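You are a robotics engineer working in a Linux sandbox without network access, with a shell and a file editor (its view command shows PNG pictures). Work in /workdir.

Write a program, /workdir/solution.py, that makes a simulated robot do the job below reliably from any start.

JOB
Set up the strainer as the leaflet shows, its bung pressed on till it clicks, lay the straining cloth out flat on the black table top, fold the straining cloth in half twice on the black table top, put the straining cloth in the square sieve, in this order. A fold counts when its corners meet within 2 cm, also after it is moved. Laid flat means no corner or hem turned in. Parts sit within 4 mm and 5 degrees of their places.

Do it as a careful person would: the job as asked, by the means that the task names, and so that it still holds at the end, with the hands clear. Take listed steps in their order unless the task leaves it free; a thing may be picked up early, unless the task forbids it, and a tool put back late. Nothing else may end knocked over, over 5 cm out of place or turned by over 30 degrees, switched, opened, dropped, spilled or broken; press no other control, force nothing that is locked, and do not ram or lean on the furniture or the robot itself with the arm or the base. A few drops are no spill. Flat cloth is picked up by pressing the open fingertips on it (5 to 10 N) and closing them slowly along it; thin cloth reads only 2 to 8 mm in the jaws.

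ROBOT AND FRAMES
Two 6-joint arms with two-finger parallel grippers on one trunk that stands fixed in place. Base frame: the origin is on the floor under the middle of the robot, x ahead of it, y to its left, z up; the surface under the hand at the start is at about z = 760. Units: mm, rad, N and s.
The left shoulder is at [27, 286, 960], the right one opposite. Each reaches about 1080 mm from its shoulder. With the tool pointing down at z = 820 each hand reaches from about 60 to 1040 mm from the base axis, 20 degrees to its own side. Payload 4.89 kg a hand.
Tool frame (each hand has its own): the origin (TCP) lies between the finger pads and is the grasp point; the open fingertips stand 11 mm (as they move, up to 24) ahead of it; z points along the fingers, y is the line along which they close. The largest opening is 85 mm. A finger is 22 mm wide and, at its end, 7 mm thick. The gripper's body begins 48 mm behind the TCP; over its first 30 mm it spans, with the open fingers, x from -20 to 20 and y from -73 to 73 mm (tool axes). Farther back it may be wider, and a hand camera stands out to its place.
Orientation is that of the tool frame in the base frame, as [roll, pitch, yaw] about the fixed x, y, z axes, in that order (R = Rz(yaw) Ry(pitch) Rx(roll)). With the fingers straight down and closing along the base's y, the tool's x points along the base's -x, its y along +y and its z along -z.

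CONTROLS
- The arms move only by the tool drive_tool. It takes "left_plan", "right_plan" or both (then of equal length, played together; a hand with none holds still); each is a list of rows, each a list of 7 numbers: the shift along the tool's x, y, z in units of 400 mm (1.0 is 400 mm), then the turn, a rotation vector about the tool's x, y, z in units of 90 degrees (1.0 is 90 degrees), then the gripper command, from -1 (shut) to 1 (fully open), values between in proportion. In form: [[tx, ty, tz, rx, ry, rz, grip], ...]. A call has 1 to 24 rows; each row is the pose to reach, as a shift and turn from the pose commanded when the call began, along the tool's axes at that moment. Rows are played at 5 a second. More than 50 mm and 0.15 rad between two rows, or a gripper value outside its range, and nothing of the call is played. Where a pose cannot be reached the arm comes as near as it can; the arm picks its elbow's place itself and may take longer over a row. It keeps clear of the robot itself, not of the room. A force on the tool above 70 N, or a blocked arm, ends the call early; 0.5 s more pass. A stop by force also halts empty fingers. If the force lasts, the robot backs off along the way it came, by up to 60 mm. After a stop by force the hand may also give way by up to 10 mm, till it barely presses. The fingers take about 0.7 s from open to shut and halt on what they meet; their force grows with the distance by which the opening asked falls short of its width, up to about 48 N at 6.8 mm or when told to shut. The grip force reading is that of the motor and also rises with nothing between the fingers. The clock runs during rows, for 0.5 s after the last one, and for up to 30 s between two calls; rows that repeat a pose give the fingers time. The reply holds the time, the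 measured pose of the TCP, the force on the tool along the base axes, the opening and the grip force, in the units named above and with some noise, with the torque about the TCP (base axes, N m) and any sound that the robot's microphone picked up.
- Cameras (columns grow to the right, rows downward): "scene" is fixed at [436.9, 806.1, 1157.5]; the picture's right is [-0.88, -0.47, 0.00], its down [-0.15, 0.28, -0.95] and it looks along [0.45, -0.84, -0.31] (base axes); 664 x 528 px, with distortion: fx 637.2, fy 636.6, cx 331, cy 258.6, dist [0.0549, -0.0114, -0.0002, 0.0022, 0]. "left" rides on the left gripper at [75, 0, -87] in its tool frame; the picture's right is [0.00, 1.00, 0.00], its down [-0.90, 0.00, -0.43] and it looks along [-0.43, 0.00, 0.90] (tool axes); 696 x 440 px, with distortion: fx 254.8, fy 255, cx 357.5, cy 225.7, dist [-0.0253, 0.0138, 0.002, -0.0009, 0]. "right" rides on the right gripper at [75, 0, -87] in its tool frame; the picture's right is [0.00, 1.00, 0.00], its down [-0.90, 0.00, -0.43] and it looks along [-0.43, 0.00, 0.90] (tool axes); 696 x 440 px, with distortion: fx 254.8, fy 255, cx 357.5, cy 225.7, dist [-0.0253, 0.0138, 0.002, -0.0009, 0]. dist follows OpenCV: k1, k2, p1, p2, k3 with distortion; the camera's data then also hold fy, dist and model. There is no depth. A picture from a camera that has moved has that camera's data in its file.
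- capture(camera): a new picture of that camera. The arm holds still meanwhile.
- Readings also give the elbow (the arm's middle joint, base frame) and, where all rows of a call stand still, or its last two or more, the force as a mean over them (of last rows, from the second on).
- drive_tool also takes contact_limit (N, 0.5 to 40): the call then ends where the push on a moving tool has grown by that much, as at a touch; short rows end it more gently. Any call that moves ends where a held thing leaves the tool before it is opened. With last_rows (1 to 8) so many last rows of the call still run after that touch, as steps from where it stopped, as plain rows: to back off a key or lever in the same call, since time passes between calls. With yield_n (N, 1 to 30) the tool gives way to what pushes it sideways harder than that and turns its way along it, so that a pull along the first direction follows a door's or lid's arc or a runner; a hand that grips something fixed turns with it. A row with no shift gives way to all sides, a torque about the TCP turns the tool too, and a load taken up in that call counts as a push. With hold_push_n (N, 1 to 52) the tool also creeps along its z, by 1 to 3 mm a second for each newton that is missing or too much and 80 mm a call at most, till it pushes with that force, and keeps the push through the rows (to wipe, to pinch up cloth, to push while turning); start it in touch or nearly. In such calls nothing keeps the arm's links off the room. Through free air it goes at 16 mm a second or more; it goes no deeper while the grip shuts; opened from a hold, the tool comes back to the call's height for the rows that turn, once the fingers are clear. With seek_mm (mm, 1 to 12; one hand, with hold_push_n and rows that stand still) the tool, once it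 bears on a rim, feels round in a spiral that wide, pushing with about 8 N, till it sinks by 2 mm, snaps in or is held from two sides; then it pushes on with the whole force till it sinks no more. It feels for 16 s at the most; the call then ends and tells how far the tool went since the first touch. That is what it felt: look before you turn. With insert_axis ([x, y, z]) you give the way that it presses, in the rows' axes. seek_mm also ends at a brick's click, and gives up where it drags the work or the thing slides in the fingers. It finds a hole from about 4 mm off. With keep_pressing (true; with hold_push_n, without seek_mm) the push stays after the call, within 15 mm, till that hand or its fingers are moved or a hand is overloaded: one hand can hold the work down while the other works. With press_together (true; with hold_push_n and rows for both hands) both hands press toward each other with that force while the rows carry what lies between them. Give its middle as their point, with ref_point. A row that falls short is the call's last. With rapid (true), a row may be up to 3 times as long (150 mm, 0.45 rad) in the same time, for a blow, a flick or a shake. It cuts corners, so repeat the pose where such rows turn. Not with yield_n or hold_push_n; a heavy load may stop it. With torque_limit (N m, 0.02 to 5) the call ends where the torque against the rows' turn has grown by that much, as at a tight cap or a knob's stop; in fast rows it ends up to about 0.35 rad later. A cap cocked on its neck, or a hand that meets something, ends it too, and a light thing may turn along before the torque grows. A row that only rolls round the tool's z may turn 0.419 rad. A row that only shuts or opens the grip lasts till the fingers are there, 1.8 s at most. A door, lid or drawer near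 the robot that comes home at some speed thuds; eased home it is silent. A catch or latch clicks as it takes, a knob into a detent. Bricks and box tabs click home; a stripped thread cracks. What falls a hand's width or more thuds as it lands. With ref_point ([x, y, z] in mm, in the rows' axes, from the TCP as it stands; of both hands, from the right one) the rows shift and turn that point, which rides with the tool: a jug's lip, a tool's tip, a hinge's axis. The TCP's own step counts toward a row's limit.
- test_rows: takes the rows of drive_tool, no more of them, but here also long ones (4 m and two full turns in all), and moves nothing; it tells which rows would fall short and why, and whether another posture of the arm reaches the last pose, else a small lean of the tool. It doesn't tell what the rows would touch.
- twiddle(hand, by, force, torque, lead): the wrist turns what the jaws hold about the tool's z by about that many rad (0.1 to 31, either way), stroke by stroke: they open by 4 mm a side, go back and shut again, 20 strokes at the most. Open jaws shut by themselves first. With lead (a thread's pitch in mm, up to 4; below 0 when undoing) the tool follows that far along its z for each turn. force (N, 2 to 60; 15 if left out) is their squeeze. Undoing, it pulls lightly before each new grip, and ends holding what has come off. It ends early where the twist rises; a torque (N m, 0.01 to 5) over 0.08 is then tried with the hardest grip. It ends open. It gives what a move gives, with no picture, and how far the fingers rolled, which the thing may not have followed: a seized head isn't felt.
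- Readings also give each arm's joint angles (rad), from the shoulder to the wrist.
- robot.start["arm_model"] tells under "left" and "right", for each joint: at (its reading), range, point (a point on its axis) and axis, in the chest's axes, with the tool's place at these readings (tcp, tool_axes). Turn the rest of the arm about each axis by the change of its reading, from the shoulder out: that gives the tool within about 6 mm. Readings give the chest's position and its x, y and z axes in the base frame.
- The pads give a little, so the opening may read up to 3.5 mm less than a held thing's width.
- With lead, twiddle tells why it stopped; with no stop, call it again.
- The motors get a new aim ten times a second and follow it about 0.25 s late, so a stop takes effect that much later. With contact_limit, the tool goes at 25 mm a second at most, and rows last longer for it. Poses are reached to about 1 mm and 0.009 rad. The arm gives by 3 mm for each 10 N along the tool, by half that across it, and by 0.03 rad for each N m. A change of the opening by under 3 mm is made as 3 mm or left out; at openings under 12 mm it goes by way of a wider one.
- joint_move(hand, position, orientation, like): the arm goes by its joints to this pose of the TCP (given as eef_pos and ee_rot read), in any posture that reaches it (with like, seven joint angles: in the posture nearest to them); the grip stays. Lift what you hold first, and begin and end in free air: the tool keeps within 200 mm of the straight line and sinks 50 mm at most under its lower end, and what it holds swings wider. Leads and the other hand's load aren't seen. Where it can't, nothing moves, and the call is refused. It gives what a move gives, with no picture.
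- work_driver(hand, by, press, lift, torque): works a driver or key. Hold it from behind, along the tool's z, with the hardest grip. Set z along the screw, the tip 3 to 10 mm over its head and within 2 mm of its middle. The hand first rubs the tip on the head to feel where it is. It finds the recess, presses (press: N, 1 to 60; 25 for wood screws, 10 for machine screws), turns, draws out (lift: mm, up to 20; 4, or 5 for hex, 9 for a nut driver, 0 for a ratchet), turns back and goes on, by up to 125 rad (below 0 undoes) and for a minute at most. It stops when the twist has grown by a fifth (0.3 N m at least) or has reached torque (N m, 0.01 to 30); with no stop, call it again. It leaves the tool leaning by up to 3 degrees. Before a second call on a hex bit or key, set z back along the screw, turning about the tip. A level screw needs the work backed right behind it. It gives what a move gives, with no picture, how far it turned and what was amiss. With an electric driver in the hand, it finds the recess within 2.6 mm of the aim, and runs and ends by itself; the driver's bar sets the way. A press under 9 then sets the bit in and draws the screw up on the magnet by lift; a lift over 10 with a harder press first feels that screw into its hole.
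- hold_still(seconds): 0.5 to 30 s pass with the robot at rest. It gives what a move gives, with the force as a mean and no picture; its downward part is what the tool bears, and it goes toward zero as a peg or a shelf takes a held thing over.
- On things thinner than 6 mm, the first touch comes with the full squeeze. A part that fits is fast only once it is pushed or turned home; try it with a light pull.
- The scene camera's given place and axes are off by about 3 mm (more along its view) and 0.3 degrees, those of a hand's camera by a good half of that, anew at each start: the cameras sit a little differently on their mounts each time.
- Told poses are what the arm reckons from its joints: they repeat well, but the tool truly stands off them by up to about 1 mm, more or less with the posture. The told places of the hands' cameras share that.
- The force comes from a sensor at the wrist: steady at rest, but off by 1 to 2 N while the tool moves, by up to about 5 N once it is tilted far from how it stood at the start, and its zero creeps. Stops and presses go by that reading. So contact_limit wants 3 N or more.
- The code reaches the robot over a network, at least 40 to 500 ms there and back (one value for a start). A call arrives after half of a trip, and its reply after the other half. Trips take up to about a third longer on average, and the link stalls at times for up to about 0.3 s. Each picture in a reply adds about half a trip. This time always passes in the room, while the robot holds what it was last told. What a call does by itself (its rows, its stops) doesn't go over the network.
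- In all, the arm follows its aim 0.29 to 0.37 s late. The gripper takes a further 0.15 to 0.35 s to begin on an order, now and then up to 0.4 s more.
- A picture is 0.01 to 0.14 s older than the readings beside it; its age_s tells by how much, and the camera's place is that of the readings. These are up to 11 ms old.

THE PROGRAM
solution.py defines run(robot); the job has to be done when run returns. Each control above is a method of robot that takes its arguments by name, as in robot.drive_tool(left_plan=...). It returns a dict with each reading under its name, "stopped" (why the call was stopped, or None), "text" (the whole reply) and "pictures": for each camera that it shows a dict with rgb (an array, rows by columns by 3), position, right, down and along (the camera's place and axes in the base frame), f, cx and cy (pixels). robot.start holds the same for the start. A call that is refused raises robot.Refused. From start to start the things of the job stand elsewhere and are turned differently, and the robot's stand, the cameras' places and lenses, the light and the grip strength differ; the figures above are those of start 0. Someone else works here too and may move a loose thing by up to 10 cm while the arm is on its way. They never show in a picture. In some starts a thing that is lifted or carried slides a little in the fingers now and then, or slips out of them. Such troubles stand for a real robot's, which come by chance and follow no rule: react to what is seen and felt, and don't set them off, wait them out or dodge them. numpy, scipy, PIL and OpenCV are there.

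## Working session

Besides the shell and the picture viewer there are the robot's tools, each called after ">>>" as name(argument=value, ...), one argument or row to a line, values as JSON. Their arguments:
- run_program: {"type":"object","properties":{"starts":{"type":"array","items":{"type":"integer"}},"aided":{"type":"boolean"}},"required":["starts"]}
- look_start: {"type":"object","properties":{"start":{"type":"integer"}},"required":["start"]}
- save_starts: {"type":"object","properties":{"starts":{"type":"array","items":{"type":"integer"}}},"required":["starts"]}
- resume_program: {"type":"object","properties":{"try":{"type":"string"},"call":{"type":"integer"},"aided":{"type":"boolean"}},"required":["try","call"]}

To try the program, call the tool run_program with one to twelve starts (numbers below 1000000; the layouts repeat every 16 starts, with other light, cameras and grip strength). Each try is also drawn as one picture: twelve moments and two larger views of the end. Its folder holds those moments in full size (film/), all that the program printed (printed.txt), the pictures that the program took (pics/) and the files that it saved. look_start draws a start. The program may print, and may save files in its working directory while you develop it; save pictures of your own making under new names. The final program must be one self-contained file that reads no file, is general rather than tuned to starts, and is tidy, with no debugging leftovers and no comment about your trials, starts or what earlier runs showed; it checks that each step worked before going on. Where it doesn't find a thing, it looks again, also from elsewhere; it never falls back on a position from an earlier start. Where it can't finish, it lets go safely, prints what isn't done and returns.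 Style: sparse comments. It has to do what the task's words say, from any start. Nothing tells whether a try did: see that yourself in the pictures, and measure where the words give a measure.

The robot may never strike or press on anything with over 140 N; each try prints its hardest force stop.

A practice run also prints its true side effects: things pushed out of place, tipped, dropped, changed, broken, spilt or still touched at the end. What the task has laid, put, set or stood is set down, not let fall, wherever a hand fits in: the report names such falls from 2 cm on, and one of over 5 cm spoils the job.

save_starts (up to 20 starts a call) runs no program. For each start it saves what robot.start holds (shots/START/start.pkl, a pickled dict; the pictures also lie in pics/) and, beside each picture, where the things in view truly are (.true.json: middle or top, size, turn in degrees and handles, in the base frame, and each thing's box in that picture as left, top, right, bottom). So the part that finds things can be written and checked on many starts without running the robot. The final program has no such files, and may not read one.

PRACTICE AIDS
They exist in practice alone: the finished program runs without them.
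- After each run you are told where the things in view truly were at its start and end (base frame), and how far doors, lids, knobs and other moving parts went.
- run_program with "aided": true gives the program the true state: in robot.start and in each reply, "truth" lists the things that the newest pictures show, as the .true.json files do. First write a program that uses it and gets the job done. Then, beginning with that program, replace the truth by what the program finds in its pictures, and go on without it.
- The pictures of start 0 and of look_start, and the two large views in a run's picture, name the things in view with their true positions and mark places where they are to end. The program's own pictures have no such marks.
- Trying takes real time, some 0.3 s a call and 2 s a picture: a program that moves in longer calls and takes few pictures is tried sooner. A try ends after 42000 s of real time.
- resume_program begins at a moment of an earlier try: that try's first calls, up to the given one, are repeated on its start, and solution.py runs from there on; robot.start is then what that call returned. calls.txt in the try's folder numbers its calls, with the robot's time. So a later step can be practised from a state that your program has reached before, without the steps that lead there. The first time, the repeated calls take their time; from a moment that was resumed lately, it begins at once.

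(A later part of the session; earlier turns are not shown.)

```bash
cd /workdir && sed -n 1,430p dev/h_cloth.py
```

```text
# ---------------------------------------------------------------- the cloth

def on_tips(tip, R, opening=0.0):
    """The tool's position with the lowest edge of its fingertips at the height of tip, about that point."""
    return tip - R[:, 2] * tip_length(opening) + UP * (11 * abs(R[2, 0]) + (8 + opening / 2) * abs(R[2, 1]))


def slanted(inward, slant, roll=0.0):
    """Fingers that point down and inward, one of them under the other."""
    return turn(np.cross(inward, UP) * slant) @ down(bearing(inward) - np.pi / 2) @ turn(UP * roll)


def on_lower_tip(tip, R, opening):
    """The tool's position with the lower finger's lowest edge at tip."""
    return tip + R[:, 1] * np.sign(R[2, 1]) * (opening / 2 + 8) - R[:, 2] * tip_length(opening) + UP * 11 * abs(R[2, 0])


@dataclass
class Spot:
    """Where to pinch. The fingers close across the ridge, and the one on the side of still stays in place."""

    place: np.ndarray
    ridge: np.ndarray
    opening: float
    hem: np.ndarray = None
    still: np.ndarray = None
    cost: float = 0.0
    slant: np.ndarray = (0.0, 0.0, 0.0)
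    hand: str = None
    stroke: np.ndarray = (0.0, 0.0, 0.0)
    flips: tuple = (0, np.pi)


@dataclass
class Runway:
    """Where the cloth's middle is to lie, the direction in which it is drawn there, and the hands' last lean."""

    score: float
    centre: np.ndarray
    way: np.ndarray
    lean: float


class Job(Strainer):
    """Spreads the cloth, folds it twice and lays it in the sieve."""

    def __init__(self, robot):
        super().__init__(robot)
        self.setbacks = self.near_misses = self.stalls = 0
        self.smoothed = self.widest = self.allowance = self.two_layers = 0.0
        self.held, self.brushed = [], False
        self.spots, self.stills = {}, {}
        self.crease, self.folded, self.near_sieve = np.zeros(3), False, False
        self.rng = np.random.default_rng(0)
        self.cloth = np.array([600.0, 50.0, TABLE])

    # ------------------------------------------------------------ looking

    def outline_in(self, views):
        zones = [self.table.zone(v, ("board",)) for v in views]
        outline = Outline.find(views, zones, [cloth_mask(v, zone) for v, zone in zip(views, zones)], self.cloth)
        if outline is not None:
            self.cloth = at(outline.middle, TABLE)
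            self.table.mark("cloth", outline.points, CLOTH_HEAP)
        return outline

    def see_cloth(self):
        """The cloth's outline from above, through both hands' cameras."""
        arms = self.arms
        for attempt in range(4):
            aim = self.cloth
            poses = {h: arms.eye_pose(h, aim + [0, s * 115, 0], 0.0, 440, 95) for h, s in zip(HANDS, (1, -1))}
            poses = {h: pose or arms.home(h) for h, pose in poses.items()}
            arms.move_all({h: arms.route(h, *pose, 85.0) for h, pose in poses.items()})
            _S["tag"] = "see"
            outline = self.outline_in([arms.look(h) for h in HANDS])
            if outline is None:
                self.cloth = np.array([600.0, 50.0, TABLE])
                self.outline_in(self.overview(self.rng.uniform(-40, 40)))
            elif not outline.cut.any() or norm(self.cloth - aim) < 30 or attempt == 3:
                return outline
        raise Mishap("the cloth can't be seen on the table")

    # ------------------------------------------------------------ moves

    def ground(self, q):
        board = morph(self.table.things["board"][0], cv2.MORPH_DILATE, 8)
        return TABLE + RAIL_HEIGHT * float(self.table.grid.value(board, q)[0])

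    def obstacles(self):
        """The heights of all that a hand near the table must keep clear of."""
        heights = self.table.heights(("cloth",), 6)
        return heights - 20 * (heights <= TABLE)

    def poses_over(self, hand, spot, heights):
        arms, points, narrow = self.arms, gripper_points(spot.opening), gripper_points(20)
        place = spot.place + UP * (self.ground(spot.place) - TABLE)
        for flip, lean in itertools.product(spot.flips, (0, 0.15, 0.3, -0.15, -0.3)):
            R = turn(spot.slant) @ down(bearing(spot.ridge) + flip, lean)
            p = on_tips(place, R, spot.opening)
            end = on_tips(place + spot.stroke + self.shift(spot, R, spot.opening), R, 20)
            if all(arms.slack(hand, q, R) > 0 and arms.clearance(q, R, skin, heights) > -1 for q, skin in ((p, points), (end, narrow))):
                strain = abs(wrap(heading_of(R) - arms.azimuth(hand, p, R))) + 3 * abs(lean) + norm((p - arms.base[hand])[:2]) / 50
                yield hand, p, R, spot, spot.cost + strain + 5 * (spot.hand == OTHER[hand])

    def reach_for(self, *plans, orders=None, within=()):
        """Brings the hands over the cloth by the first plan that works. A plan gives each hand some spots to choose from."""
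        arms = self.arms
        heights = self.table.heights(("cloth", "board", *within), 8)
        for plan in plans:
            options = [option for order in orders or itertools.permutations(HANDS, len(plan)) for option in itertools.product(*(
                [pose for spot in spots for pose in self.poses_over(hand, spot, heights)] for hand, spots in zip(order, plan)))]
            crossed = [max(sum(p[1] * (1 if hand == "right" else -1) for hand, p, *_ in option), 0) * (len(plan) - 1) for option in options]
            costs = [sum(cost for *_, cost in option) + over / 10 + self.rng.normal() * self.setbacks for option, over in zip(options, crossed)]
            for option in (options[k] for k in np.argsort(costs)[:300]):
                poses = {hand: (p, R) for hand, p, R, *_ in option}
                if len(poses) == 1:
                    arms.give_way(OTHER[option[0][0]], option[0][1])
                if arms.gap({hand: (p + self.shift(spot, R, spot.opening), R) for hand, p, R, spot, _ in option}) < ARM_GAP:
                    continue
                ways = {hand: arms.route(hand, p + UP * 60, R, spot.opening) for hand, p, R, spot, _ in option}
                if arms.reaches({hand: way + [(poses[hand][0] + UP * 10,)] for hand, way in ways.items()}):
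                    log("plan", [k for k, q in enumerate(plans) if q is plan], [(hand, spot.place[:2].round(), spot.cost) for hand, _, _, spot, _ in option])
                    arms.move_all(ways)
                    self.spots = {hand: spot for hand, _, _, spot, _ in option}
                    self.stills = {hand: R.T @ self.shift(spot, R, 1) for hand, _, R, spot, _ in option}
                    return poses
        raise Mishap("no way to reach the cloth")

    @staticmethod
    def shift(spot, R, closed):
        """How the hand moves while the fingers close by so much."""
        return np.zeros(3) if spot.still is None else R[:, 1] * np.sign(R[:, 1] @ spot.still) * closed / 2

    def touch(self, poses):
        self.arms.move_all({h: [(p + UP * 14, R)] for h, (p, R) in poses.items()}, 25.0)
        self.arms.move_all({h: [(p - UP * 8, R)] for h, (p, R) in poses.items()}, 4.0, contact_limit=4)

    def press(self, openings, force, **options):
        """Runs each hand's fingers through some openings while their tips bear on the cloth."""
        arms, paths = self.arms, {}
        for hand, steps in openings.items():
            p, R = arms.pos(hand), arms.rot(hand)
            closed = steps[0] - np.r_[steps[0], steps[:-1]]
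            # Rows that don't move would each wait for the fingers.
            paths[hand] = [(p + R @ self.stills[hand] * closed[k] + R[:, 0] * 0.3 * (k % 2) * (k < len(steps) - 2), R, opening)
                           for k, opening in enumerate(steps)]
        arms.play(paths, hold_push_n=force, **options)

    def pinch(self, poses):
        arms = self.arms
        self.touch(poses)
        for _ in range(4):
            first = {h: min(self.spots[h].opening, round(arms.width(h) + 2)) for h in poses}
            closing = [85] * 4 + list(np.arange(max(first.values()) - 4, 12.5, -4)) + [0] * 5
            with suppress(Slipped):
                self.press({h: np.minimum(closing, first[h] * (first[h] > 12)) for h in poses}, 7)
                arms.move_all({h: [(arms.pos(h) + UP * 10,)] for h in poses})
                break
        log("pinched", [(h, arms.width(h)) for h in poses])
        if min(arms.width(h) for h in poses) < PLEAT:
            self.unpinch(poses)
            raise Mishap("the fingers didn't get hold of the cloth")

    def clamp(self, hand, openings):
        arms = self.arms
        p, R = arms.pos(hand), arms.rot(hand)
        arms.play({hand: [(p + R[:, 0] * 0.3 * (k % 2 == 0), R, opening) for k, opening in enumerate(openings)]})

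    def check_hold(self, hands):
        if not all(self.arms.holds(h) for h in hands):
            raise Slipped("the cloth isn't in the fingers")

    def unpinch(self, hands):
        """Sets a pinch down and opens it along the table, which takes its pleat out."""
        arms = self.arms
        widest = {h: min(max(self.spots[h].opening, 40) + 4, 85) for h in hands}
        opening = np.arange(13, max(widest.values()), 4.0)
        with suppress(Slipped):
            arms.move_all({h: [(on_tips(at(arms.tip(h), TABLE - 12), arms.rot(h)),)] for h in hands}, 4.0, contact_limit=4)
            self.press({h: np.minimum([0] * 3 + list(opening) + [85] * 3, widest[h]) for h in hands}, 4)
        if min(arms.width(h) for h in hands) < 40:
            arms.play({h: [(arms.pos(h), arms.rot(h), widest[h])] * 3 for h in hands})
        arms.move_all({h: [(arms.pos(h) + UP * 70,)] for h in hands}, 15.0)

    def runways(self, size, lead_in, yaws, near=(520.0, 30.0), leans=(0.0,), spacing=18):
        """Places for laying down a rectangle, the best first."""
        table, grid = self.table, self.table.grid
        free = table.room(("cloth",)).astype(np.float32)
        tall = table.heights(("cloth", "board"), 10) > TABLE
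        unsafe = tall | ~table.top & (grid.xy[..., 0] > table.edge + 20)
        cost = 0.05 * np.linalg.norm(grid.xy - near, axis=2)
        half = norm(size) / 2 + max(lead_in, 50) + grid.step
        window = Grid((-half, -half), (half, half), grid.step)

        def share(mask, ahead, yaw, length, width):
            kernel = window.polygon(square(toward(yaw) * ahead, yaw, length, width))
            return cv2.filter2D(mask.astype(np.float32), -1, kernel / kernel.sum())

        found = []
        for k, yaw in enumerate(yaws):
            body = window.polygon(square((0, 0), yaw, *size)).astype(np.uint8)
            score = np.minimum(cv2.erode(free, body), 45) - 600 * share(free == 0, 0, yaw, *size) - cost - 2 * k
            score -= 60 * share(unsafe, -(size[0] + lead_in) / 2, yaw, lead_in, size[1])
            score -= 200 * share(tall, size[0] / 2 - 20, yaw, 90, size[1] + 40) + 900 * share(tall, 0, yaw, *size)
            for lean in leans:
                wrists = square(toward(yaw) * (size[0] / 2 - 14 + 266 * np.sin(lean)), yaw, 0, size[1] - (50 if lean else 20))
                room = np.min([np.linalg.norm(grid.xy + w - base[:2], axis=2) for w in wrists[1:3] for base in self.arms.base.values()], 0)
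                total = score - 3 * np.maximum(BODY_CLEAR + 12 - room, 0) - 70 * (leans[0] - lean)
                for _ in range(6):
                    cell = np.unravel_index(np.argmax(total), grid.shape)
                    found.append(Runway(total[cell], at(grid.place(cell), TABLE), toward(yaw), lean))
                    total[np.linalg.norm(grid.xy - grid.place(cell), axis=2) < spacing] = -np.inf
        return sorted(found, key=lambda runway: -runway.score)

    def apart(self, tips, uprights, lean=0.0):
        """Poses on these fingertips, leaning away from each other by so much."""
        poses = {}
        for hand in HANDS:
            R = turn(np.cross(UP, unit(at(tips[hand] - tips[OTHER[hand]], 0))) * lean) @ uprights[hand]
            poses[hand] = on_tips(tips[hand], R), R
        return poses

    def spaced(self, stages):
        """Waypoints through stages of (fingertips, rotations), with the least lean that keeps the arms apart."""
        for lean in np.arange(0, 0.65, 0.1):
            poses = [self.apart(*stage, lean) for stage in stages]
            if min(self.arms.gap(pose) for pose in poses) > ARM_GAP:
                break
        return {hand: [pose[hand] for pose in poses] for hand in HANDS}

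    def hang_pair(self, start, way, most):
        """Lifts the cloth to hang from both hands at start, taut and across the way. Returns their grips."""
        arms = self.arms
        span = norm(arms.tip("left") - arms.tip("right")) - 8
        middle = (arms.tip("left") + arms.tip("right")) / 2
        line = unit(at(arms.tip("left") - arms.tip("right"), 0))
        across = np.cross(UP, way) * np.sign(np.cross(UP, way)[1])
        swing = wrap(bearing(across) - bearing(line))
        swings = {}
        for h, s in zip(HANDS, (1, -1)):
            now, there = arms.azimuth(h, arms.pos(h), arms.rot(h)), arms.azimuth(h, start + s * across * 100, down())
            twist = wrap(heading_of(arms.rot(h)) - now) + wrap(now - there)
            swings[h] = np.clip(twist + swing + wrap(bearing(-s * line) - bearing(self.spots[h].hem)), -2.6, 2.6) - twist

        def stage(carried, lifted, turned, span):
            centre = at(middle + (start - middle) * carried, middle[2] + (start[2] - middle[2]) * lifted)
            return ({h: centre + s * turn(UP * swing * turned) @ line * span / 2 for h, s in zip(HANDS, (1, -1))},
                    {h: down(heading_of(arms.rot(h)) + swings[h] * turned) for h in HANDS})

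        early = np.interp(middle[0] - start[0], [100, 250], [0, 0.4])
        shares = (early, 0.6, 0), (0.5, 0.8, 0.25), (0.7, 1, 0.5), (0.85, 1, 0.75), (1, 1, 1)
        taut = stage(1, 1, 1, max(most, span + 20))
        ways = self.spaced([stage(*share, span) for share in shares] + [taut])
        arms.move_all({h: way[:-1] for h, way in ways.items()}, 20.0)
        self.check_hold(HANDS)
        if not arms.move_all({h: way[-1:] for h, way in ways.items()}, 3.0, contact_limit=3.5) and most > CLOTH_SIDE:
            raise Slipped("the cloth doesn't come taut between the hands")
        span = norm(arms.tip("left") - arms.tip("right")) - 6
        log("span", span)
        peek(self, "hang")
        return {h: (s * across * span / 2, taut[1][h]) for h, s in zip(HANDS, (1, -1))}

    @staticmethod
    def swing(hang):
        """Stages (behind its end, height) of a lay that swings the cloth back first, so that no hem is tucked under."""
        back, top = 0.73 * hang + 98, 1.1 * hang + 21
        return [(0.46 * hang + 36, top), (back, top), (back, top), (back - 105, top - 85),
                (0.45 * hang - 30, 0.75 * hang - 68), (0.15 * hang + 12, 0.2 * hang), (0, 5)]

    @staticmethod
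    def over_edge(hang, edge):
        """Stages of a lay that draws the cloth in over the table's edge, which lies so far behind its end."""
        return [(edge - 170, hang + 26), (edge + 45, hang + 26), (edge + 45, hang - 80), (edge - 150, 95), (55, 42), (0, 5)]

    def lay(self, grips, runways, lead, stages, first_lean, rapid=True):
        """Lays the hanging cloth on the best runway along which the hands stay clear of things. They end so far beyond its middle."""
        arms, heights = self.arms, self.obstacles()
        points = {h: np.vstack([gripper_points(0), gripper_points(46) - self.stills[h] * 46]) for h in HANDS}
        for scale, runway in sorted(itertools.product((1, 0.85, 0.7), runways), key=lambda o: -o[1].score - 250 * o[0]):
            end, steps = runway.centre + runway.way * lead, stages(runway)
            spin = turn(UP * wrap(bearing(runway.way) - bearing(runways[0].way)))
            leans = np.interp(range(len(steps)), [2, len(steps) - 1], [first_lean, runway.lean])
            ways = self.spaced([({h: end - runway.way * behind + UP * height + spin @ offset * scale for h, (offset, _) in grips.items()},
                                 {h: turn(np.cross(UP, runway.way) * lean) @ spin @ R for h, (_, R) in grips.items()})
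                                for (behind, height), lean in zip(steps, leans)])
            if all(arms.slack(h, p - R @ self.stills[h] * 46, R) > -6 for h, (*_, (p, R)) in ways.items()) and all(
                    arms.clearance(p, R, points[h], heights) > 0 for h, path in arms.rows(ways, 25.0, 1).items() for p, R, _ in path[::-1]):
                break
        else:
            raise Mishap("no room to lay the cloth down")
        log("lay", end[:2].round(), runway.way[:2], scale, round(runways[0].score - runway.score), runway.lean)
        self.cloth, self.crease = runway.centre, runway.way
        arms.move_all({hand: way[:1] for hand, way in ways.items()}, 20.0)
        arms.rest(1.0)
        self.check_hold(HANDS)
        if rapid:
            arms.play(arms.rows({hand: way[1:-1] for hand, way in ways.items()}, 149.0, 0.44), rapid=True)
        else:
            arms.move_all({hand: way[1:-1] for hand, way in ways.items()}, 16.0)
        arms.move_all({hand: way[-1:] for hand, way in ways.items()}, 12.0)
        self.check_hold(HANDS)

    def draw_out(self, hand):
        """Draws the cloth out long from one hand, which brings a corner out at its far end."""
        arms = self.arms
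        arms.move(OTHER[hand], at(arms.pos(OTHER[hand]), max(arms.pos(OTHER[hand])[2], TABLE + 150)), opening=50.0)
        arms.park(OTHER[hand])
        side = 1 if hand == "left" else -1
        runway = self.runways((440, 200), 110, side * np.radians([120, 140, 100, 160, 80, 60]))[0]
        self.cloth, way = runway.centre, runway.way
        end, path = self.cloth + way * 170, []
        for behind, height, lean in ((490, 430, 0.8), (360, 350, 0.8), (32, 26, 0), (0, 6, 0)):
            R = turn(np.cross(UP, way) * lean) @ down(bearing(-way))
            path.append((on_tips(end - way * behind + UP * height, R), R))
        arms.move(hand, at((2 * arms.pos(hand) + path[0][0]) / 3, max(arms.pos(hand)[2], TABLE + 280)), step=25.0)
        arms.move_all({hand: path[:1]}, 25.0)
        self.check_hold([hand])
        arms.move_all({hand: path[1:]}, 18.0)
        self.unpinch([hand])

    def put_cloth_down(self):
        arms = self.arms
        hands = [h for h in HANDS if arms.holds(h)]
        if len(hands) == 1:
            self.draw_out(hands[0])
        elif hands:
            middle = (arms.tip("left") + arms.tip("right")) / 2
            offsets = {h: at(arms.tip(h) - middle, 0) for h in hands}
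            self.cloth = self.runways(2 * np.abs(offsets["left"][:2]) + 160, 10, [0.0], middle[:2])[0].centre
            arms.move_all({h: [(at(arms.pos(h) + self.cloth - middle, arms.pos(h)[2]),),
                               (on_tips(self.cloth + offsets[h] + UP * 20, arms.rot(h)),)] for h in hands}, 20.0)
            self.unpinch(hands)

    def recover(self):
        if self.sieve is not None:
            self.setbacks += 1
            try:
                self.arms.rest()
                self.arms.back_off()
                self.put_cloth_down()
            except Mishap as mishap:
                print("while setting the cloth down:", mishap)
        super().recover()

    # ------------------------------------------------------------ spreading

    def corner_spots(self, corner, held, hand, shallow):
        """Pinches at a corner with their ridge along one of its hems, where the cloth folds most readily.

        A shallow pinch takes only the layer that juts out farthest."""
        hem, side = corner.hems[held], corner.hems[1 - held]
        deep = np.interp(corner.quality, [0.1, 0.4], [5, 0]) + min(self.setbacks, 2) * 3
        tip = at(corner.tip, TABLE)
        if shallow:
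            return [Spot(tip + hem * 30 + side * 1, side, 36, hem, hem, hand=hand)]
        return [Spot(tip + hem * (25 + deep) + side * (14 + deep), side, 36 + deep, hem, hem, hand=hand),
                Spot(tip + hem * (20 + deep) + side * (25 + deep), hem, 38 + deep, hem, cost=4, hand=hand)]

    def hem_spots(self, corner, hem):
        """Pinches at a corner and near the end of a stretch of the outline that begins there."""
        middle, d = fit_line(hem[-22:-4])
        side = np.array([-d[1], d[0]]) * np.sign(cross(hem[12] - hem[0], corner.inward))
        first = at(corner.tip, TABLE) + corner.inward * 30
        second = at(middle + d * max(0, 150 - norm(middle - corner.tip)) + side * 22, TABLE)
        line = unit(second - first)
        return [[Spot(first, line, 38, line)], [Spot(second, -line, 38, -line)]]

    def lay_sheet(self, inward):
        """Lays out what both hands have pinched, drawing it toward the robot or away from it."""
        yaws = np.pi * inward + np.radians([0, 8, -8, 16, -16, 25, -25])
        near = (520.0 if inward else self.table.edge + 230, 30.0)
        runways = self.runways((CLOTH_SIDE, CLOTH_SIDE), 80 if inward else 150, yaws, near)
        best, lead, hang = runways[0], CLOTH_SIDE / 2 - 14, CLOTH_SIDE - 18

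        def stages(runway):
            return self.swing(hang) if inward else self.over_edge(hang, lead + (runway.centre[0] - self.table.edge) / runway.way[0])

        behind, height = stages(best)[0]
        grips = self.hang_pair(best.centre + best.way * (lead - behind) + UP * height, best.way, 420)
        hang += np.clip(0.4 * (205 - 2 * norm(grips["left"][0])), 0, 50)
        self.lay(grips, runways, lead, stages, 0.3 if inward else 0.5, inward)
        tips = [self.arms.tip(h) for h in HANDS]
        self.held, self.brushed = [tip + unit(tip - other) * 30 for tip, other in (tips, tips[::-1])], not inward
        self.unpinch(HANDS)

    def lift_off(self):
        self.arms.move_all({h: [(self.arms.pos(h) + UP * 12,), (self.arms.pos(h) + UP * 50, None, 20.0)] for h in HANDS}, 10.0)

    def smooth(self, corners):
        """Strokes opposite corners apart with the fingertips."""
        arms = self.arms
        for a, b in ((corners[0], corners[2]), (corners[1], corners[3])):
            d = at(unit(b - a), 0)
            pull = np.clip((CLOTH_SIDE * np.sqrt(2) - norm(b - a)) / 2 + 4, 6, 18)
            poses = self.reach_for([[Spot(at(q, TABLE) + e * depth, d, 0.0, cost=depth / 8, stroke=-e * pull) for depth in (32, 55, 80)]
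                                    for q, e in ((a, d), (b, -d))])
            self.touch(poses)
            outward = {h: unit(at(arms.pos(h) - arms.pos(OTHER[h]), 0)) for h in HANDS}
            arms.play({h: [(arms.pos(h) + outward[h] * x, arms.rot(h), 0.0) for x in np.r_[0, 0, np.arange(0, pull + 1, 3)]]
                       for h in HANDS}, hold_push_n=4)
            self.lift_off()

    def turn_out(self, corner, opposite, depth):
        """One hand pins the cloth. The other sweeps just over it, turns back a tip folded in so deep, and pats its crease."""
        arms = self.arms
        d = at(unit(corner - opposite), 0)
        start = Spot(at(corner, TABLE) - d * (2 * depth + 26), np.cross(UP, d), 0.0, stroke=d * (depth + 31))
        pins = [Spot(at(opposite, TABLE) + d * x, ridge, 0.0) for x in (60, 120) for ridge in (d, start.ridge)]
        self.touch(self.reach_for([[start], pins]))
        hand = next(h for h in HANDS if self.spots[h] is start)
        p, pin = arms.pos(hand), arms.pos(OTHER[hand]) - UP * 1.2
        stops = [(p + d * x + UP * z,) for x, z in ((0, 2.5), (depth + 31, 2.5), (depth + 31, -1.5), (depth + 31, -1.5))]
        arms.move_all({hand: stops, OTHER[hand]: [(pin,)] * len(stops)}, 5.0)
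        self.lift_off()

    def best_pair(self, outline, corners):
        """The two corners most likely to be the ends of one hem, anticlockwise, and how likely that is.

        A hem from which the cloth can be drawn over the table's edge is preferred, for that brushes out what is tucked under."""
        def merit(a, b):
            arc, sag = outline.between(a, b)
            shape = np.interp(norm(a.tip - b.tip), [120, 220, 325, 350], [0, 1, 1, 0]) * np.interp(sag, [14, 60], [1, 0.3])
            return shape * np.interp(arc, [180, 275, 298, 335, 380], [0.2, 0.35, 1, 1, 0.4]) * (a.quality + 0.06) * (b.quality + 0.06)

        def preference(pair):
            return merit(*pair) * np.interp(unit(pair[1].tip - pair[0].tip)[1], [-0.6, -0.3], [0.3, 1])
```

```bash
cd /workdir && sed -n 430,850p dev/h_cloth.py
```

```text
        pair = max(((a, b) for a, b in itertools.permutations(corners, 2) if outline.steps(a, b) > 0), key=preference, default=None)
        return pair, merit(*pair) if pair else 0.0

    def spread(self, outline):
        """One round of work on a cloth that isn't flat yet. Rounds that gain nothing make the next ones try other ways."""
        corners, blunt, _ = outline.quad()
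        shortest, area = side_lengths(corners).min(), outline.area / CLOTH_SIDE ** 2
        if shortest > max(272, self.smoothed + 4) and area > 0.86 and blunt.max() < 10.5:
            self.smoothed = shortest
            log("ACT smooth")
            return self.smooth(corners)
        k = int(np.argmax(blunt))
        if self.brushed and shortest > 295 and 8 < blunt[k] < 22 and corners[k, 0] < self.cloth[0]:
            self.brushed, self.allowance = False, 2.0
            log("ACT sweep")
            return self.turn_out(corners[k], corners[k - 2], blunt[k])
        found = outline.corners()
        if not found:
            raise Mishap("no corner of the cloth shows")
        if not self.widest - 0.2 < area < self.widest + 0.05:
            self.widest, self.stalls = area, 0
        elif not self.setbacks:
            self.widest, self.stalls = max(self.widest, area), self.stalls + 1
        doubled = self.stalls > 0 and area < 0.7
        for c in found:
            c.quality *= np.exp(self.rng.normal() * 0.15 * (1 + 3 * self.setbacks + min(self.stalls, 4)))
            if any(norm(c.tip - q[:2]) < 45 for q in self.held):
                c.quality *= 0.3 if doubled else 1 if self.stalls else 2
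        self.smoothed, self.allowance, self.brushed = 0.0, 0.0, False

        pair, merit = self.best_pair(outline, found)
        corner, hem = max(((c, outline.hem(c, s)) for c in found for s in (1, -1)),
                          key=lambda o: o[0].quality * min(norm(o[1][-1] - o[0].tip), 240))
        log("corners", [(c.tip.astype(int).tolist(), round(c.quality, 2)) for c in found], merit, norm(hem[-1] - corner.tip))
        plans = []
        if merit > 0.03:
            shallow = doubled and not self.setbacks
            plans.append([self.corner_spots(c, k, HANDS[1 - k], shallow) for k, c in enumerate(pair)])
        if corner.quality > 0.15 and norm(hem[-1] - corner.tip) > 110 + 25 * self.setbacks:
            plans.append(self.hem_spots(corner, hem))
        log("ACT", ("pair" if merit > 0.03 else "hem" if plans else "bulge") + f" st{self.stalls}", len(plans))
        corner = max(found, key=lambda c: (c.quality + 0.02) * norm(c.tip - outline.middle))
        plans += [self.hem_spots(corner, outline.to_bulge(corner, self.rng)) for _ in range(3)]
        single = [[Spot(at(c.tip, TABLE) + c.inward * 30, c.inward, 40, cost=-5 * c.quality) for c in found]]
        poses = self.reach_for(*([single] if self.stalls % 5 == 4 else plans + [single]))
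        self.pinch(poses)
        self.held = []
        if len(poses) == 1:
            return self.draw_out(*poses)
        # Drawn toward the side on which its held hem lies, the cloth keeps the same face up.
        left, right = (self.spots[h].place[:2] for h in HANDS)
        self.lay_sheet(bool(cross(left - right, (left + right) / 2 - outline.points.mean(0)) > 0))

    # ------------------------------------------------------------ folding

    def fold_once(self, corners, blunt):
        """Takes the cloth by the middles of two opposite sides, and lays it down doubled. The hands keep their hold."""
        middles, plans = [at((corners[k - 1] + corners[k]) / 2, TABLE) for k in range(4)], []
        for k in sorted(range(4), key=lambda k: middles[k][1] + 6 * blunt[k - 1])[:2]:
            d = unit(middles[k - 2] - middles[k])
            # The right hand's camera faces the middle, which leaves its wrist room for turning the cloth over.
            plans.append([[Spot(middles[k - 2] - d * GRIP_IN, -d, 38, -d)], [Spot(middles[k] + d * GRIP_IN, d, 38, d, flips=(np.pi,))]])
        self.pinch(self.reach_for(*plans, orders=[HANDS]))
        yaws = np.pi + np.radians([0, 10, -10, 20, -20, 30, -30])
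        runways = self.runways((CLOTH_SIDE / 2 + 24, CLOTH_SIDE), 60, yaws, (500.0, 60.0), (0.7, 0.55, 0.4, 0.25), 30)
        lead, stages = CLOTH_SIDE / 4 - 14.5, self.swing(CLOTH_SIDE / 2 - 13)
        heights = self.obstacles()
        for runway in runways:
            runway.score -= self.turning_cost(runway.centre + runway.way * lead, -runway.way, heights)
        runways.sort(key=lambda runway: -runway.score)
        best = runways[0]
        grips = self.hang_pair(best.centre + best.way * (lead - stages[0][0]) + UP * stages[0][1], best.way, CLOTH_SIDE - 20)
        self.lay(grips, runways, lead, lambda runway: stages, 0.1)

    def fits(self, hand, poses, opening, heights):
        return all(self.arms.slack(hand, p, R) > 0 and self.arms.clearance(p, R, gripper_points(opening), heights) > 0 for p, R in poses)

    @staticmethod
    def tracing(held, corner, along, slant, lean):
        """Both hands' waypoints for getting the left one's lower finger under the raised edge, and along it to the corner.

        The right hand leans aside, and the left one enters with its pads parallel to the sloping cloth."""
        inward, raised = np.cross(UP, along), held + turn(UP * bearing(along)) @ RAISED
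        edge = at(raised - inward * GRIP_IN, TABLE + 1.5)
        end = corner - along * 29 + inward * 19 + UP * 1.5
        ways = {h: [] for h in HANDS}
        for tip, roll, top, tilt in ((edge + along * 45 - inward * 30 + UP * 80, 0.4, raised, 0.6),
                                     (edge + along * 8 - inward * 18 + UP * 25, 0.7, raised, 0.6),
                                     (edge + along * 8 - inward * 18, 0.7, raised, 0.6),
                                     (edge + along * 8 + inward * 16, 0.7, raised, 0.6),
                                     ((edge + inward * 16 + end) / 2, 0.2, raised, 0.5),
                                     (end, 0.0, held + along * 4 + inward * 3 + UP * 27, 0.0)):
            R, Q = slanted(inward, slant, roll), turn(-along * tilt) @ down(bearing(-inward), roll=lean + tilt / 6)
            ways["left"].append((on_lower_tip(tip, R, 44), R))
            ways["right"].append((top + inward * 7 * tilt - Q[:, 2] * tip_length(0), Q))
        return ways

    def tracing_slants(self, held, corner, along, heights):
        """The greatest slants, left and right, with which the hands can meet at the doubled cloth's right edge, or None."""
        for lean, slant in itertools.product((0.7, 0.55), (0.8, 0.7, 0.6)):
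            ways = self.tracing(held, corner, along, slant, lean)
            rolled = ways["right"][-1][1] @ turn(UP * np.pi)
            landing = on_tips(held + np.cross(UP, along) * (CLOTH_SIDE - 2 * GRIP_IN) - along * 30 + UP * 32, rolled), rolled
            if (self.fits("left", ways["left"][2:], 44, heights) and self.fits("right", ways["right"][-3:] + [landing], 0, heights)
                    and self.arms.least_gap({h: way[2:] for h, way in ways.items()}, 22) > ARM_GAP + 2):
                return slant, lean
        return None

    def page_turn(self, tips, middle, along, first, Q, heights):
        """Waypoints that take the fingertips over to the other side of the middle and draw them off, and the left hand's last slant.

        That slant is 0 where there is no room. The right hand, which stands at Q, rolls round its fingers."""
        inward = np.cross(UP, along)
        stages = [(0.12, 42, 0.4, 0), (0.35, 88, 1.15, 0), (0.57, 104, 1.8, 0), (0.8, 76, 2.45, 0), (0.96, 32, 2.95, 0),
                  (1, 6, np.pi, 0), (1, 19, np.pi, 18), (1, 32, np.pi, 30), (1, 95, np.pi, 30)]
        for last in (0.8, 0.6, 0.4, 0.25):
            ways = {h: [] for h in HANDS}
            for share, height, angle, off in stages:
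                turned = slanted(inward, np.clip(np.pi / 2 - angle, -last, first)), turn(-Q[:, 2] * angle) @ Q
                for hand, R, shift in zip(HANDS, turned, (inward * off, along * (5 * np.sin(angle) - 6 * share - off))):
                    tip = at(tips[hand], TABLE + height) + inward * share * (2 * (middle - tips[hand]) @ inward - 2)
                    ways[hand].append((on_tips(tip + shift, R), R))
            if all(self.fits(h, ways[h][4:], 18, heights) for h in HANDS):
                return ways, last
        return ways, 0.0

    def turning_cost(self, middle, along, heights):
        """How awkward the second fold would be with the middle of the first one there."""
        inward = np.cross(UP, along)
        held = middle - inward * (CLOTH_SIDE / 2 - GRIP_IN)
        slants = self.tracing_slants(held, held + along * HEM_OUT - inward * GRIP_IN, along, heights)
        if slants is None:
            return 400
        tips = {"left": held + along * (HEM_OUT - 29), "right": held}
        _, last = self.page_turn(tips, middle, along, slants[0], down(bearing(-inward), roll=slants[1]), heights)
        return 150 * (0.8 - slants[0]) + 70 * (0.7 - slants[1]) + 40 * (0.8 - last) + 300 * (not last)

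    def release_crease(self, hand):
        """Opens the hand that has laid the first fold down, and draws it off."""
        arms = self.arms
        with suppress(Slipped):
            self.clamp(hand, (14, 26, 26))
        back = arms.pos(hand) + self.crease * 27
        arms.move_all({hand: [(back + UP * 12,), (back + UP * 85, down(heading_of(arms.rot(hand))), 44.0)]}, 12.0)

    def doubled_outline(self, view):
        """The doubled cloth's corners, anticlockwise from the free one on the right, and how blunt they are."""
        outline = self.outline_in([view])
        if outline is None:
            raise Mishap("the cloth can't be seen on the table")
        corners, blunt, _ = outline.quad()
        first = int(np.argmax(corners @ (np.cross(UP, self.crease) - self.crease)[:2]))
        return [at(corner, TABLE) for corner in np.roll(corners, -first, 0)], np.roll(blunt, -first)

    def free_corners(self):
        """The doubled cloth's free corners, right and left, or None if the fold is amiss."""
        along, inward = -self.crease, np.cross(self.crease, UP)
        _S["tag"] = "half"
        (right, left, crease_end, _), blunt = self.doubled_outline(self.arms.inspect("left", self.cloth, 0.0, 420, 75))
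        offset = right - at(self.arms.tip("right"), TABLE) - along * HEM_OUT + inward * GRIP_IN
        log("half", right.round(), left.round(), crease_end.round(), blunt.round(), offset.round(), norm(left - right), norm(left - crease_end))
        if (abs(norm(left - right) - CLOTH_SIDE) < 16 and -12 < norm(left - crease_end) - CLOTH_SIDE / 2 < 14
                and blunt[:2].max() < 12 and norm(offset) < 20):
            return right, left
        return None

    def shut_on(self, tip):
        """Shuts the slanted left hand while its lower finger stays at tip."""
        arms = self.arms
        R, steps = arms.rot("left"), np.r_[np.linspace(arms.width("left"), 16, 5), 8, 3, 3, 3]
        arms.play({"left": [(on_lower_tip(tip, R, before) + R[:, 0] * 0.3 * (k % 2) * (k < 6), R, opening * (opening > 12))
                            for k, (before, opening) in enumerate(zip(steps, steps[1:]))]})

    @staticmethod
    def is_bare(view, points):
        """Whether the dark table shows at these points."""
        log("bare", view.sample(view.grey, np.array(points)), np.percentile(view.grey, 90))
        return np.median(view.sample(view.grey, np.array(points))) < 0.35 * np.percentile(view.grey, 90)

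    def grip_corner(self, right, left):
        """The right hand raises the crease's end, and the left one takes the corner. Returns the free corners if it holds both layers."""
        arms, along, inward = self.arms, -self.crease, np.cross(self.crease, UP)
        held = at(arms.tip("right"), TABLE)
        slant, lean = self.tracing_slants(held, right, along, self.obstacles()) or (0.6, 0.55)
        log("slants", slant, lean)
        Q = down(bearing(-inward), roll=lean)
        raised = held + turn(UP * bearing(along)) @ RAISED
        arms.move_all({"right": [(on_tips(held + along * 2 + UP * 12, Q), Q), (raised - Q[:, 2] * tip_length(0),)]}, 8.0)
        self.check_hold(["right"])
        (near, far, *_), _ = self.doubled_outline(arms.look("left"))
        corner = far + unit(near - far) * norm(left - right)
        log("STATE raised", (corner - right).round(), (far - left).round(), state(self))
        ways = self.tracing(held, corner, along, slant, lean)
        arms.move("left", at(held + along * 170 + inward * 60, TABLE + 190), slanted(inward, 0), 44.0, step=30.0)
        arms.move_all({"left": ways["left"][:1]}, 30.0)
        arms.move_all({h: way[:3] for h, way in ways.items()}, 12.0)
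        arms.move_all({h: way[3:] for h, way in ways.items()}, 6.0)
        end = corner - along * 29 + inward * 19 + UP * 1.5
        self.shut_on(end)
        arms.move("left", arms.pos("left") + UP * 14, step=7.0)
        self.check_hold(["right"])
        _S["tag"] = "grip"
        self.two_layers = arms.width("left")
        log("STATE shut", state(self))
        if self.two_layers > TWO_LAYERS and self.is_bare(arms.look("left"), [end - along * x + inward * y for x in (14, 20) for y in (0, 5)]):
            return corner, far
        self.withdraw()
        return None

    def turn_over(self, right, left):
        """Carries the held half over the other one, like a page, and lets go."""
        arms, inward = self.arms, unit(left - right)
        ways, _ = self.page_turn({h: arms.tip(h) for h in HANDS}, (left + right) / 2, np.cross(inward, UP),
                                 np.arccos(-arms.rot("left")[2, 2]), arms.rot("right"), self.obstacles())
        arms.move_all({h: way[:-3] for h, way in ways.items()}, 10.0)
        log("STATE down", _, state(self))
        self.check_hold(HANDS)
        with suppress(Slipped):
            arms.play({h: [(arms.pos(h), arms.rot(h), opening) for opening in (14, 18, 18)] for h in HANDS})
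        arms.move_all({h: way[-3:] for h, way in ways.items()}, 7.0)
        log("STATE off", state(self))
        self.cloth, self.crease = self.cloth + inward * CLOTH_SIDE / 4, -inward

    def fold_twice(self, corners, blunt):
        self.fold_once(corners, blunt)
        log("STATE fold1", state(self))
        self.release_crease("left")
        for _ in range(3):
            free = self.free_corners()
            if free is None:
                break
            free = self.grip_corner(*free)
            if free is not None:
                self.turn_over(*free)
                self.folded = True
                return
        self.release_crease("right")

    # ------------------------------------------------------------ into the sieve

    def sieve_floor(self):
        return self.sieve[:3] - UP * (SIEVE_HEIGHT - SIEVE_WALL)

    def mark_heads(self):
        self.table.mark("heads", square(self.pan, self.pan[2], BAR_LENGTH + 4, 2 * NOTCHES[2] + HEAD_WIDTH + 4), PAN_HEIGHT)

    def check_sieve(self):
        """Follows a shift of the whole strainer, and seats the sieve anew if it has been unseated."""
        before, pose = self.sieve, self.measure_sieve("left", self.sieve)
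        if norm(pose[:3] - before[:3]) > 1.5 or norm(pose[4:6]) > 0.025:
            self.set_pan(self.pan + np.r_[pose[:2] - before[:2], wrap(pose[3] - before[3], np.pi / 2)])
            self.recheck_covered_pan()
            self.table.things.pop("heads")
            self.sieve, self.sighting = None, pose
            self.persist("the sieve", self.fit_sieve_step, 8)
            self.mark_heads()

    @staticmethod
    def raising(place, inward):
        """The right hand's waypoints for pushing a fold in and up with the lip of its lower finger, and for drawing back."""
        ways = []
        for ahead, height, slant, lean in ((-14, 0, 0.3, 0), (9, 0, 0.3, 0), (17, 8, 0.4, 0.05), (25, 16, 0.55, 0.2), (32, 24, 0.7, 0.4),
                                           (10, 22, 0.7, 0.4), (0, 50, 0.7, 0.45)):
            R = turn(-inward * lean) @ slanted(turn(-UP * 0.1) @ inward, slant)
            ways.append((place + inward * ahead + UP * height + R[:, 1] * 22 - R[:, 2] * tip_length(44), R))
        return ways

    def grip_fold(self, middle, inward):
        """The right hand raises the last fold off the table. The left one comes askew, gets a finger under it and takes it by its faces."""
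        arms, along, entry = self.arms, np.cross(inward, UP), turn(UP * SKEW) @ inward
        middle = middle + inward * (0, 4, -3)[self.setbacks % 3]
        (p, Q), *ways = self.raising(middle - along * 38 + UP * 2.4, inward)
        arms.move_all({"right": arms.route("right", p + UP * 40, Q, 44.0)})
        self.touch({"right": (p, Q)})
        ways = [(q + UP * (arms.pos("right")[2] + 0.2 - p[2]), Q) for q, Q in ways]
        R, end = slanted(entry, 0.9, np.pi), middle + inward * 42 + UP * 1.5
        arms.move_all({"left": [(at(middle + along * 200 + inward * 110, TABLE + 230), slanted(entry, 0.2, np.pi), 36.0),
                                (on_lower_tip(middle + along * 120 - inward * 20 + UP * 80, R, 36), R)]}, 30.0)
        arms.move_all({"right": ways[:-2]}, 3.0)
        arms.move_all({"left": [(on_lower_tip(end - entry * 55 + UP * 30, R, 36),), (on_lower_tip(end - entry * 50, R, 36),)]}, 12.0)
        _S["tag"] = "grip"
        raised = self.is_bare(arms.look("left"), [middle + along * x + inward * y + UP * 2 for x in (0, 15) for y in (10, 14)])
        if raised:
            arms.move("left", on_lower_tip(end, R, 36), step=5.0)
        arms.move_all({"right": [ways[-2], (ways[-1][0] - along * 60, ways[-1][1])]}, 6.0)
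        arms.move("right", arms.pos("right") - along * 40 - inward * 120 + UP * 90, down(), step=30.0)
        arms.park("right")
        if raised:
            self.shut_on(end)
            with suppress(Slipped):
                arms.move("left", arms.pos("left") + UP * 16 + inward * 4, step=6.0)
        log("STATE fold grip", raised, self.two_layers, state(self, "left"))
        if not (arms.holds("left") and arms.width("left") > self.two_layers + LAYER):
            self.withdraw()
            raise Mishap("the fingers didn't get hold of all layers")

    def withdraw(self):
        """Draws the slanted fingers off a fold, which sinks down behind them."""
        arms = self.arms
        along = arms.rot("left")[:, 2]
        with suppress(Slipped):
            self.clamp("left", (14, 18, 18))
        arms.move("left", arms.pos("left") - along * 36 - unit(at(along, 0)) * 4, None, 18.0, step=6.0)
        arms.move("left", arms.pos("left") + UP * 70, step=12.0)

    def way_into_sieve(self, heading, hanging):
        """A direction, near the heading, and poses that draw the hanging cloth in over the rim so that it trails out flat."""
        arms, options = self.arms, []
        heights = self.table.heights(("cloth", *STRAINER), 25)
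        points = np.vstack([gripper_points(30), box_corners((-80, 0, 80), (-25, 25), (170,)) @ turn([0, -SKEW, 0])])
        stages = [(-180, 220, 0), (-180, 135, 0), (-115, 125, 0), (-75, 98, 0), (-45, 45, 0.25), (-5, 18, 0.45), (59, 7, 0.45)]
        for way in (toward(self.sieve[3] + k * np.pi / 2) for k in range(4)):
            swing, path = wrap(bearing(way) - heading), []
            for along, height, slant in stages:
                R = turn(np.cross(UP, way) * slant) @ turn(UP * swing) @ hanging
                path.append((on_tips(self.sieve_floor() + way * along + UP * height, R), R))
            slack = min(arms.slack("left", *pose) for pose in path)
            clear = min(arms.clearance(*pose, points, heights) for pose in path[:2])
            options.append((min(slack, 50) + min(clear, 0) - 10 * abs(swing), way, path))
        return max(options, key=lambda option: option[0])[1:]

    def put_in_sieve(self, corners):
        arms, k = self.arms, self.crease_side(corners)
        inward = np.cross(UP, at(unit(corners[k] - corners[k - 1]), 0))
        self.grip_fold(at((corners[k - 1] + corners[k]) / 2, TABLE), inward)
        self.near_sieve = True
        hanging = down(heading_of(arms.rot("left"))) @ turn([0, -SKEW, 0])
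        way, path = self.way_into_sieve(bearing(-inward) + SKEW, hanging)
        arms.move("left", on_tips(arms.tip("left") + inward * 85 + UP * 165, hanging), hanging, step=12.0)
        peek(self, "lifted")
        arms.move_all({"left": [(at(arms.pos("left"), path[0][0][2]),), path[0]]}, 22.0)
        arms.rest(1.0)
        self.check_hold(["left"])
        peek(self, "over")
        arms.move_all({"left": path[1:]}, 10.0)
        self.check_hold(["left"])
        peek(self, "laid")
        self.crease = way
        self.withdraw()

    def outline_in_sieve(self):
        """The outline of whatever cloth shows within the sieve's rim, or None."""
        _S["tag"] = "sieve"
        view = self.arms.inspect("left", self.sieve[:3], bearing(self.sieve[:3] - self.arms.base["left"]), 290, 75)
        rim = np.c_[square(self.sieve, self.sieve[3], SIEVE_SIDE - 4), np.full(4, self.sieve[2])]
        zone = cv2.fillConvexPoly(np.zeros_like(view.clear), view.project(rim).astype(np.int32), 1) > 0
        pale = morph((view.tint(1) < 0.1) & (view.grey > 0.4 * np.percentile(view.grey[zone], 95)), cv2.MORPH_OPEN, 2)
        return Outline.find([view], [zone], [pale], self.sieve, self.sieve_floor()[2] + 6)

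    def take_from_sieve(self, outline):
        offset = (outline.points.mean(0) - self.sieve[:2]) @ turn(UP * self.sieve[3])[:2, :2]
        spot = self.sieve_floor() + turn(UP * self.sieve[3]) @ at(np.clip(offset, -50, 50), 0)
        self.pinch(self.reach_for([[Spot(spot, toward(self.sieve[3]), 56)]], orders=[["left"]], within=STRAINER))
        self.arms.move("left", self.arms.pos("left") + UP * 330, step=20.0)
        self.put_cloth_down()

    # ------------------------------------------------------------ judging

    def is_flat(self, outline):
        """Whether the outline is the cloth's full square. Each near miss makes the test a little less strict."""
        corners, blunt, stray = outline.quad()
        lack, leeway = CLOTH_SIDE - side_lengths(corners).min(), min(self.near_misses, 2)
        flat = (lack < 8 + leeway and blunt.max() < 7 + leeway + self.allowance and stray < 11
                and abs(outline.area / CLOTH_SIDE ** 2 - 1.015) < 0.04 and outline.cut.mean() < 0.15)
        self.near_misses += lack < 18 and not flat
        return flat

    def is_folded(self, outline):
        """Whether the outline has the size that two folds give. A layer that juts out makes it larger."""
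        corners, blunt, stray = outline.quad()
        k = self.crease_side(corners)
        excess, blunt = np.roll(side_lengths(corners), 1 - k) - CLOTH_SIDE / 2, np.roll(blunt, 1 - k)
        box = np.array(cv2.minAreaRect(outline.points.astype(np.float32))[1]) - CLOTH_SIDE / 2
        shadows = outline.shadows(corners - np.outer(np.roll([1, 1, 0, 0], k - 1), self.crease[:2] * 25))
        log("box", box.round(1), excess.round(1), blunt.round(1), round(stray, 1), shadows)
        return (box.max() < 17 and box.sum() < 25 and -15 < excess.min() and excess.max() < 16 and shadows < 300
                and blunt[:2].max() < 18 and blunt[2:].max() < 12 and stray < 13 and outline.cut.mean() < 0.08)

    def crease_side(self, corners):
        """The last fold runs from corner k - 1 to corner k."""
        return max(range(4), key=lambda k: (corners[k - 1] + corners[k]) @ self.crease[:2])

    def cloth_step(self):
        if self.near_sieve:
            outline = self.outline_in_sieve()
            if outline is not None:
                log("in sieve", side_lengths(outline.quad()[0]).round(), outline.area / (CLOTH_SIDE / 2) ** 2, outline.cut.mean(), outline.quad()[1:])
                if self.folded and self.is_folded(outline):
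                    return True
                self.folded = False
                self.take_from_sieve(outline)
            self.near_sieve = False
        outline = self.see_cloth()
        corners, blunt, stray = outline.quad()
        log("quad", corners.round().tolist(), side_lengths(corners).round(), blunt.round(), round(stray, 1), round(outline.area / CLOTH_SIDE ** 2, 3), outline.cut.mean())
        if self.setbacks < 4 and self.is_flat(outline):
            log("ACT fold")
            self.smoothed, self.widest, self.held = 0.0, 0.0, []
            self.fold_twice(corners, blunt)
            self.check_sieve()
        elif self.folded and self.setbacks < 4 and self.is_folded(outline):
            log("ACT transfer")
            self.put_in_sieve(corners)
        else:
            self.folded = False
            self.spread(outline)
        self.setbacks = 0
        return False

    def do_cloth(self):
        self.mark_heads()
        if "cloth" in self.table.things:
            self.cloth = at(self.table.grid.xy[self.table.things["cloth"][0]].mean(0), TABLE)
        self.persist("the cloth", self.cloth_step, CLOTH_ROUNDS)
```

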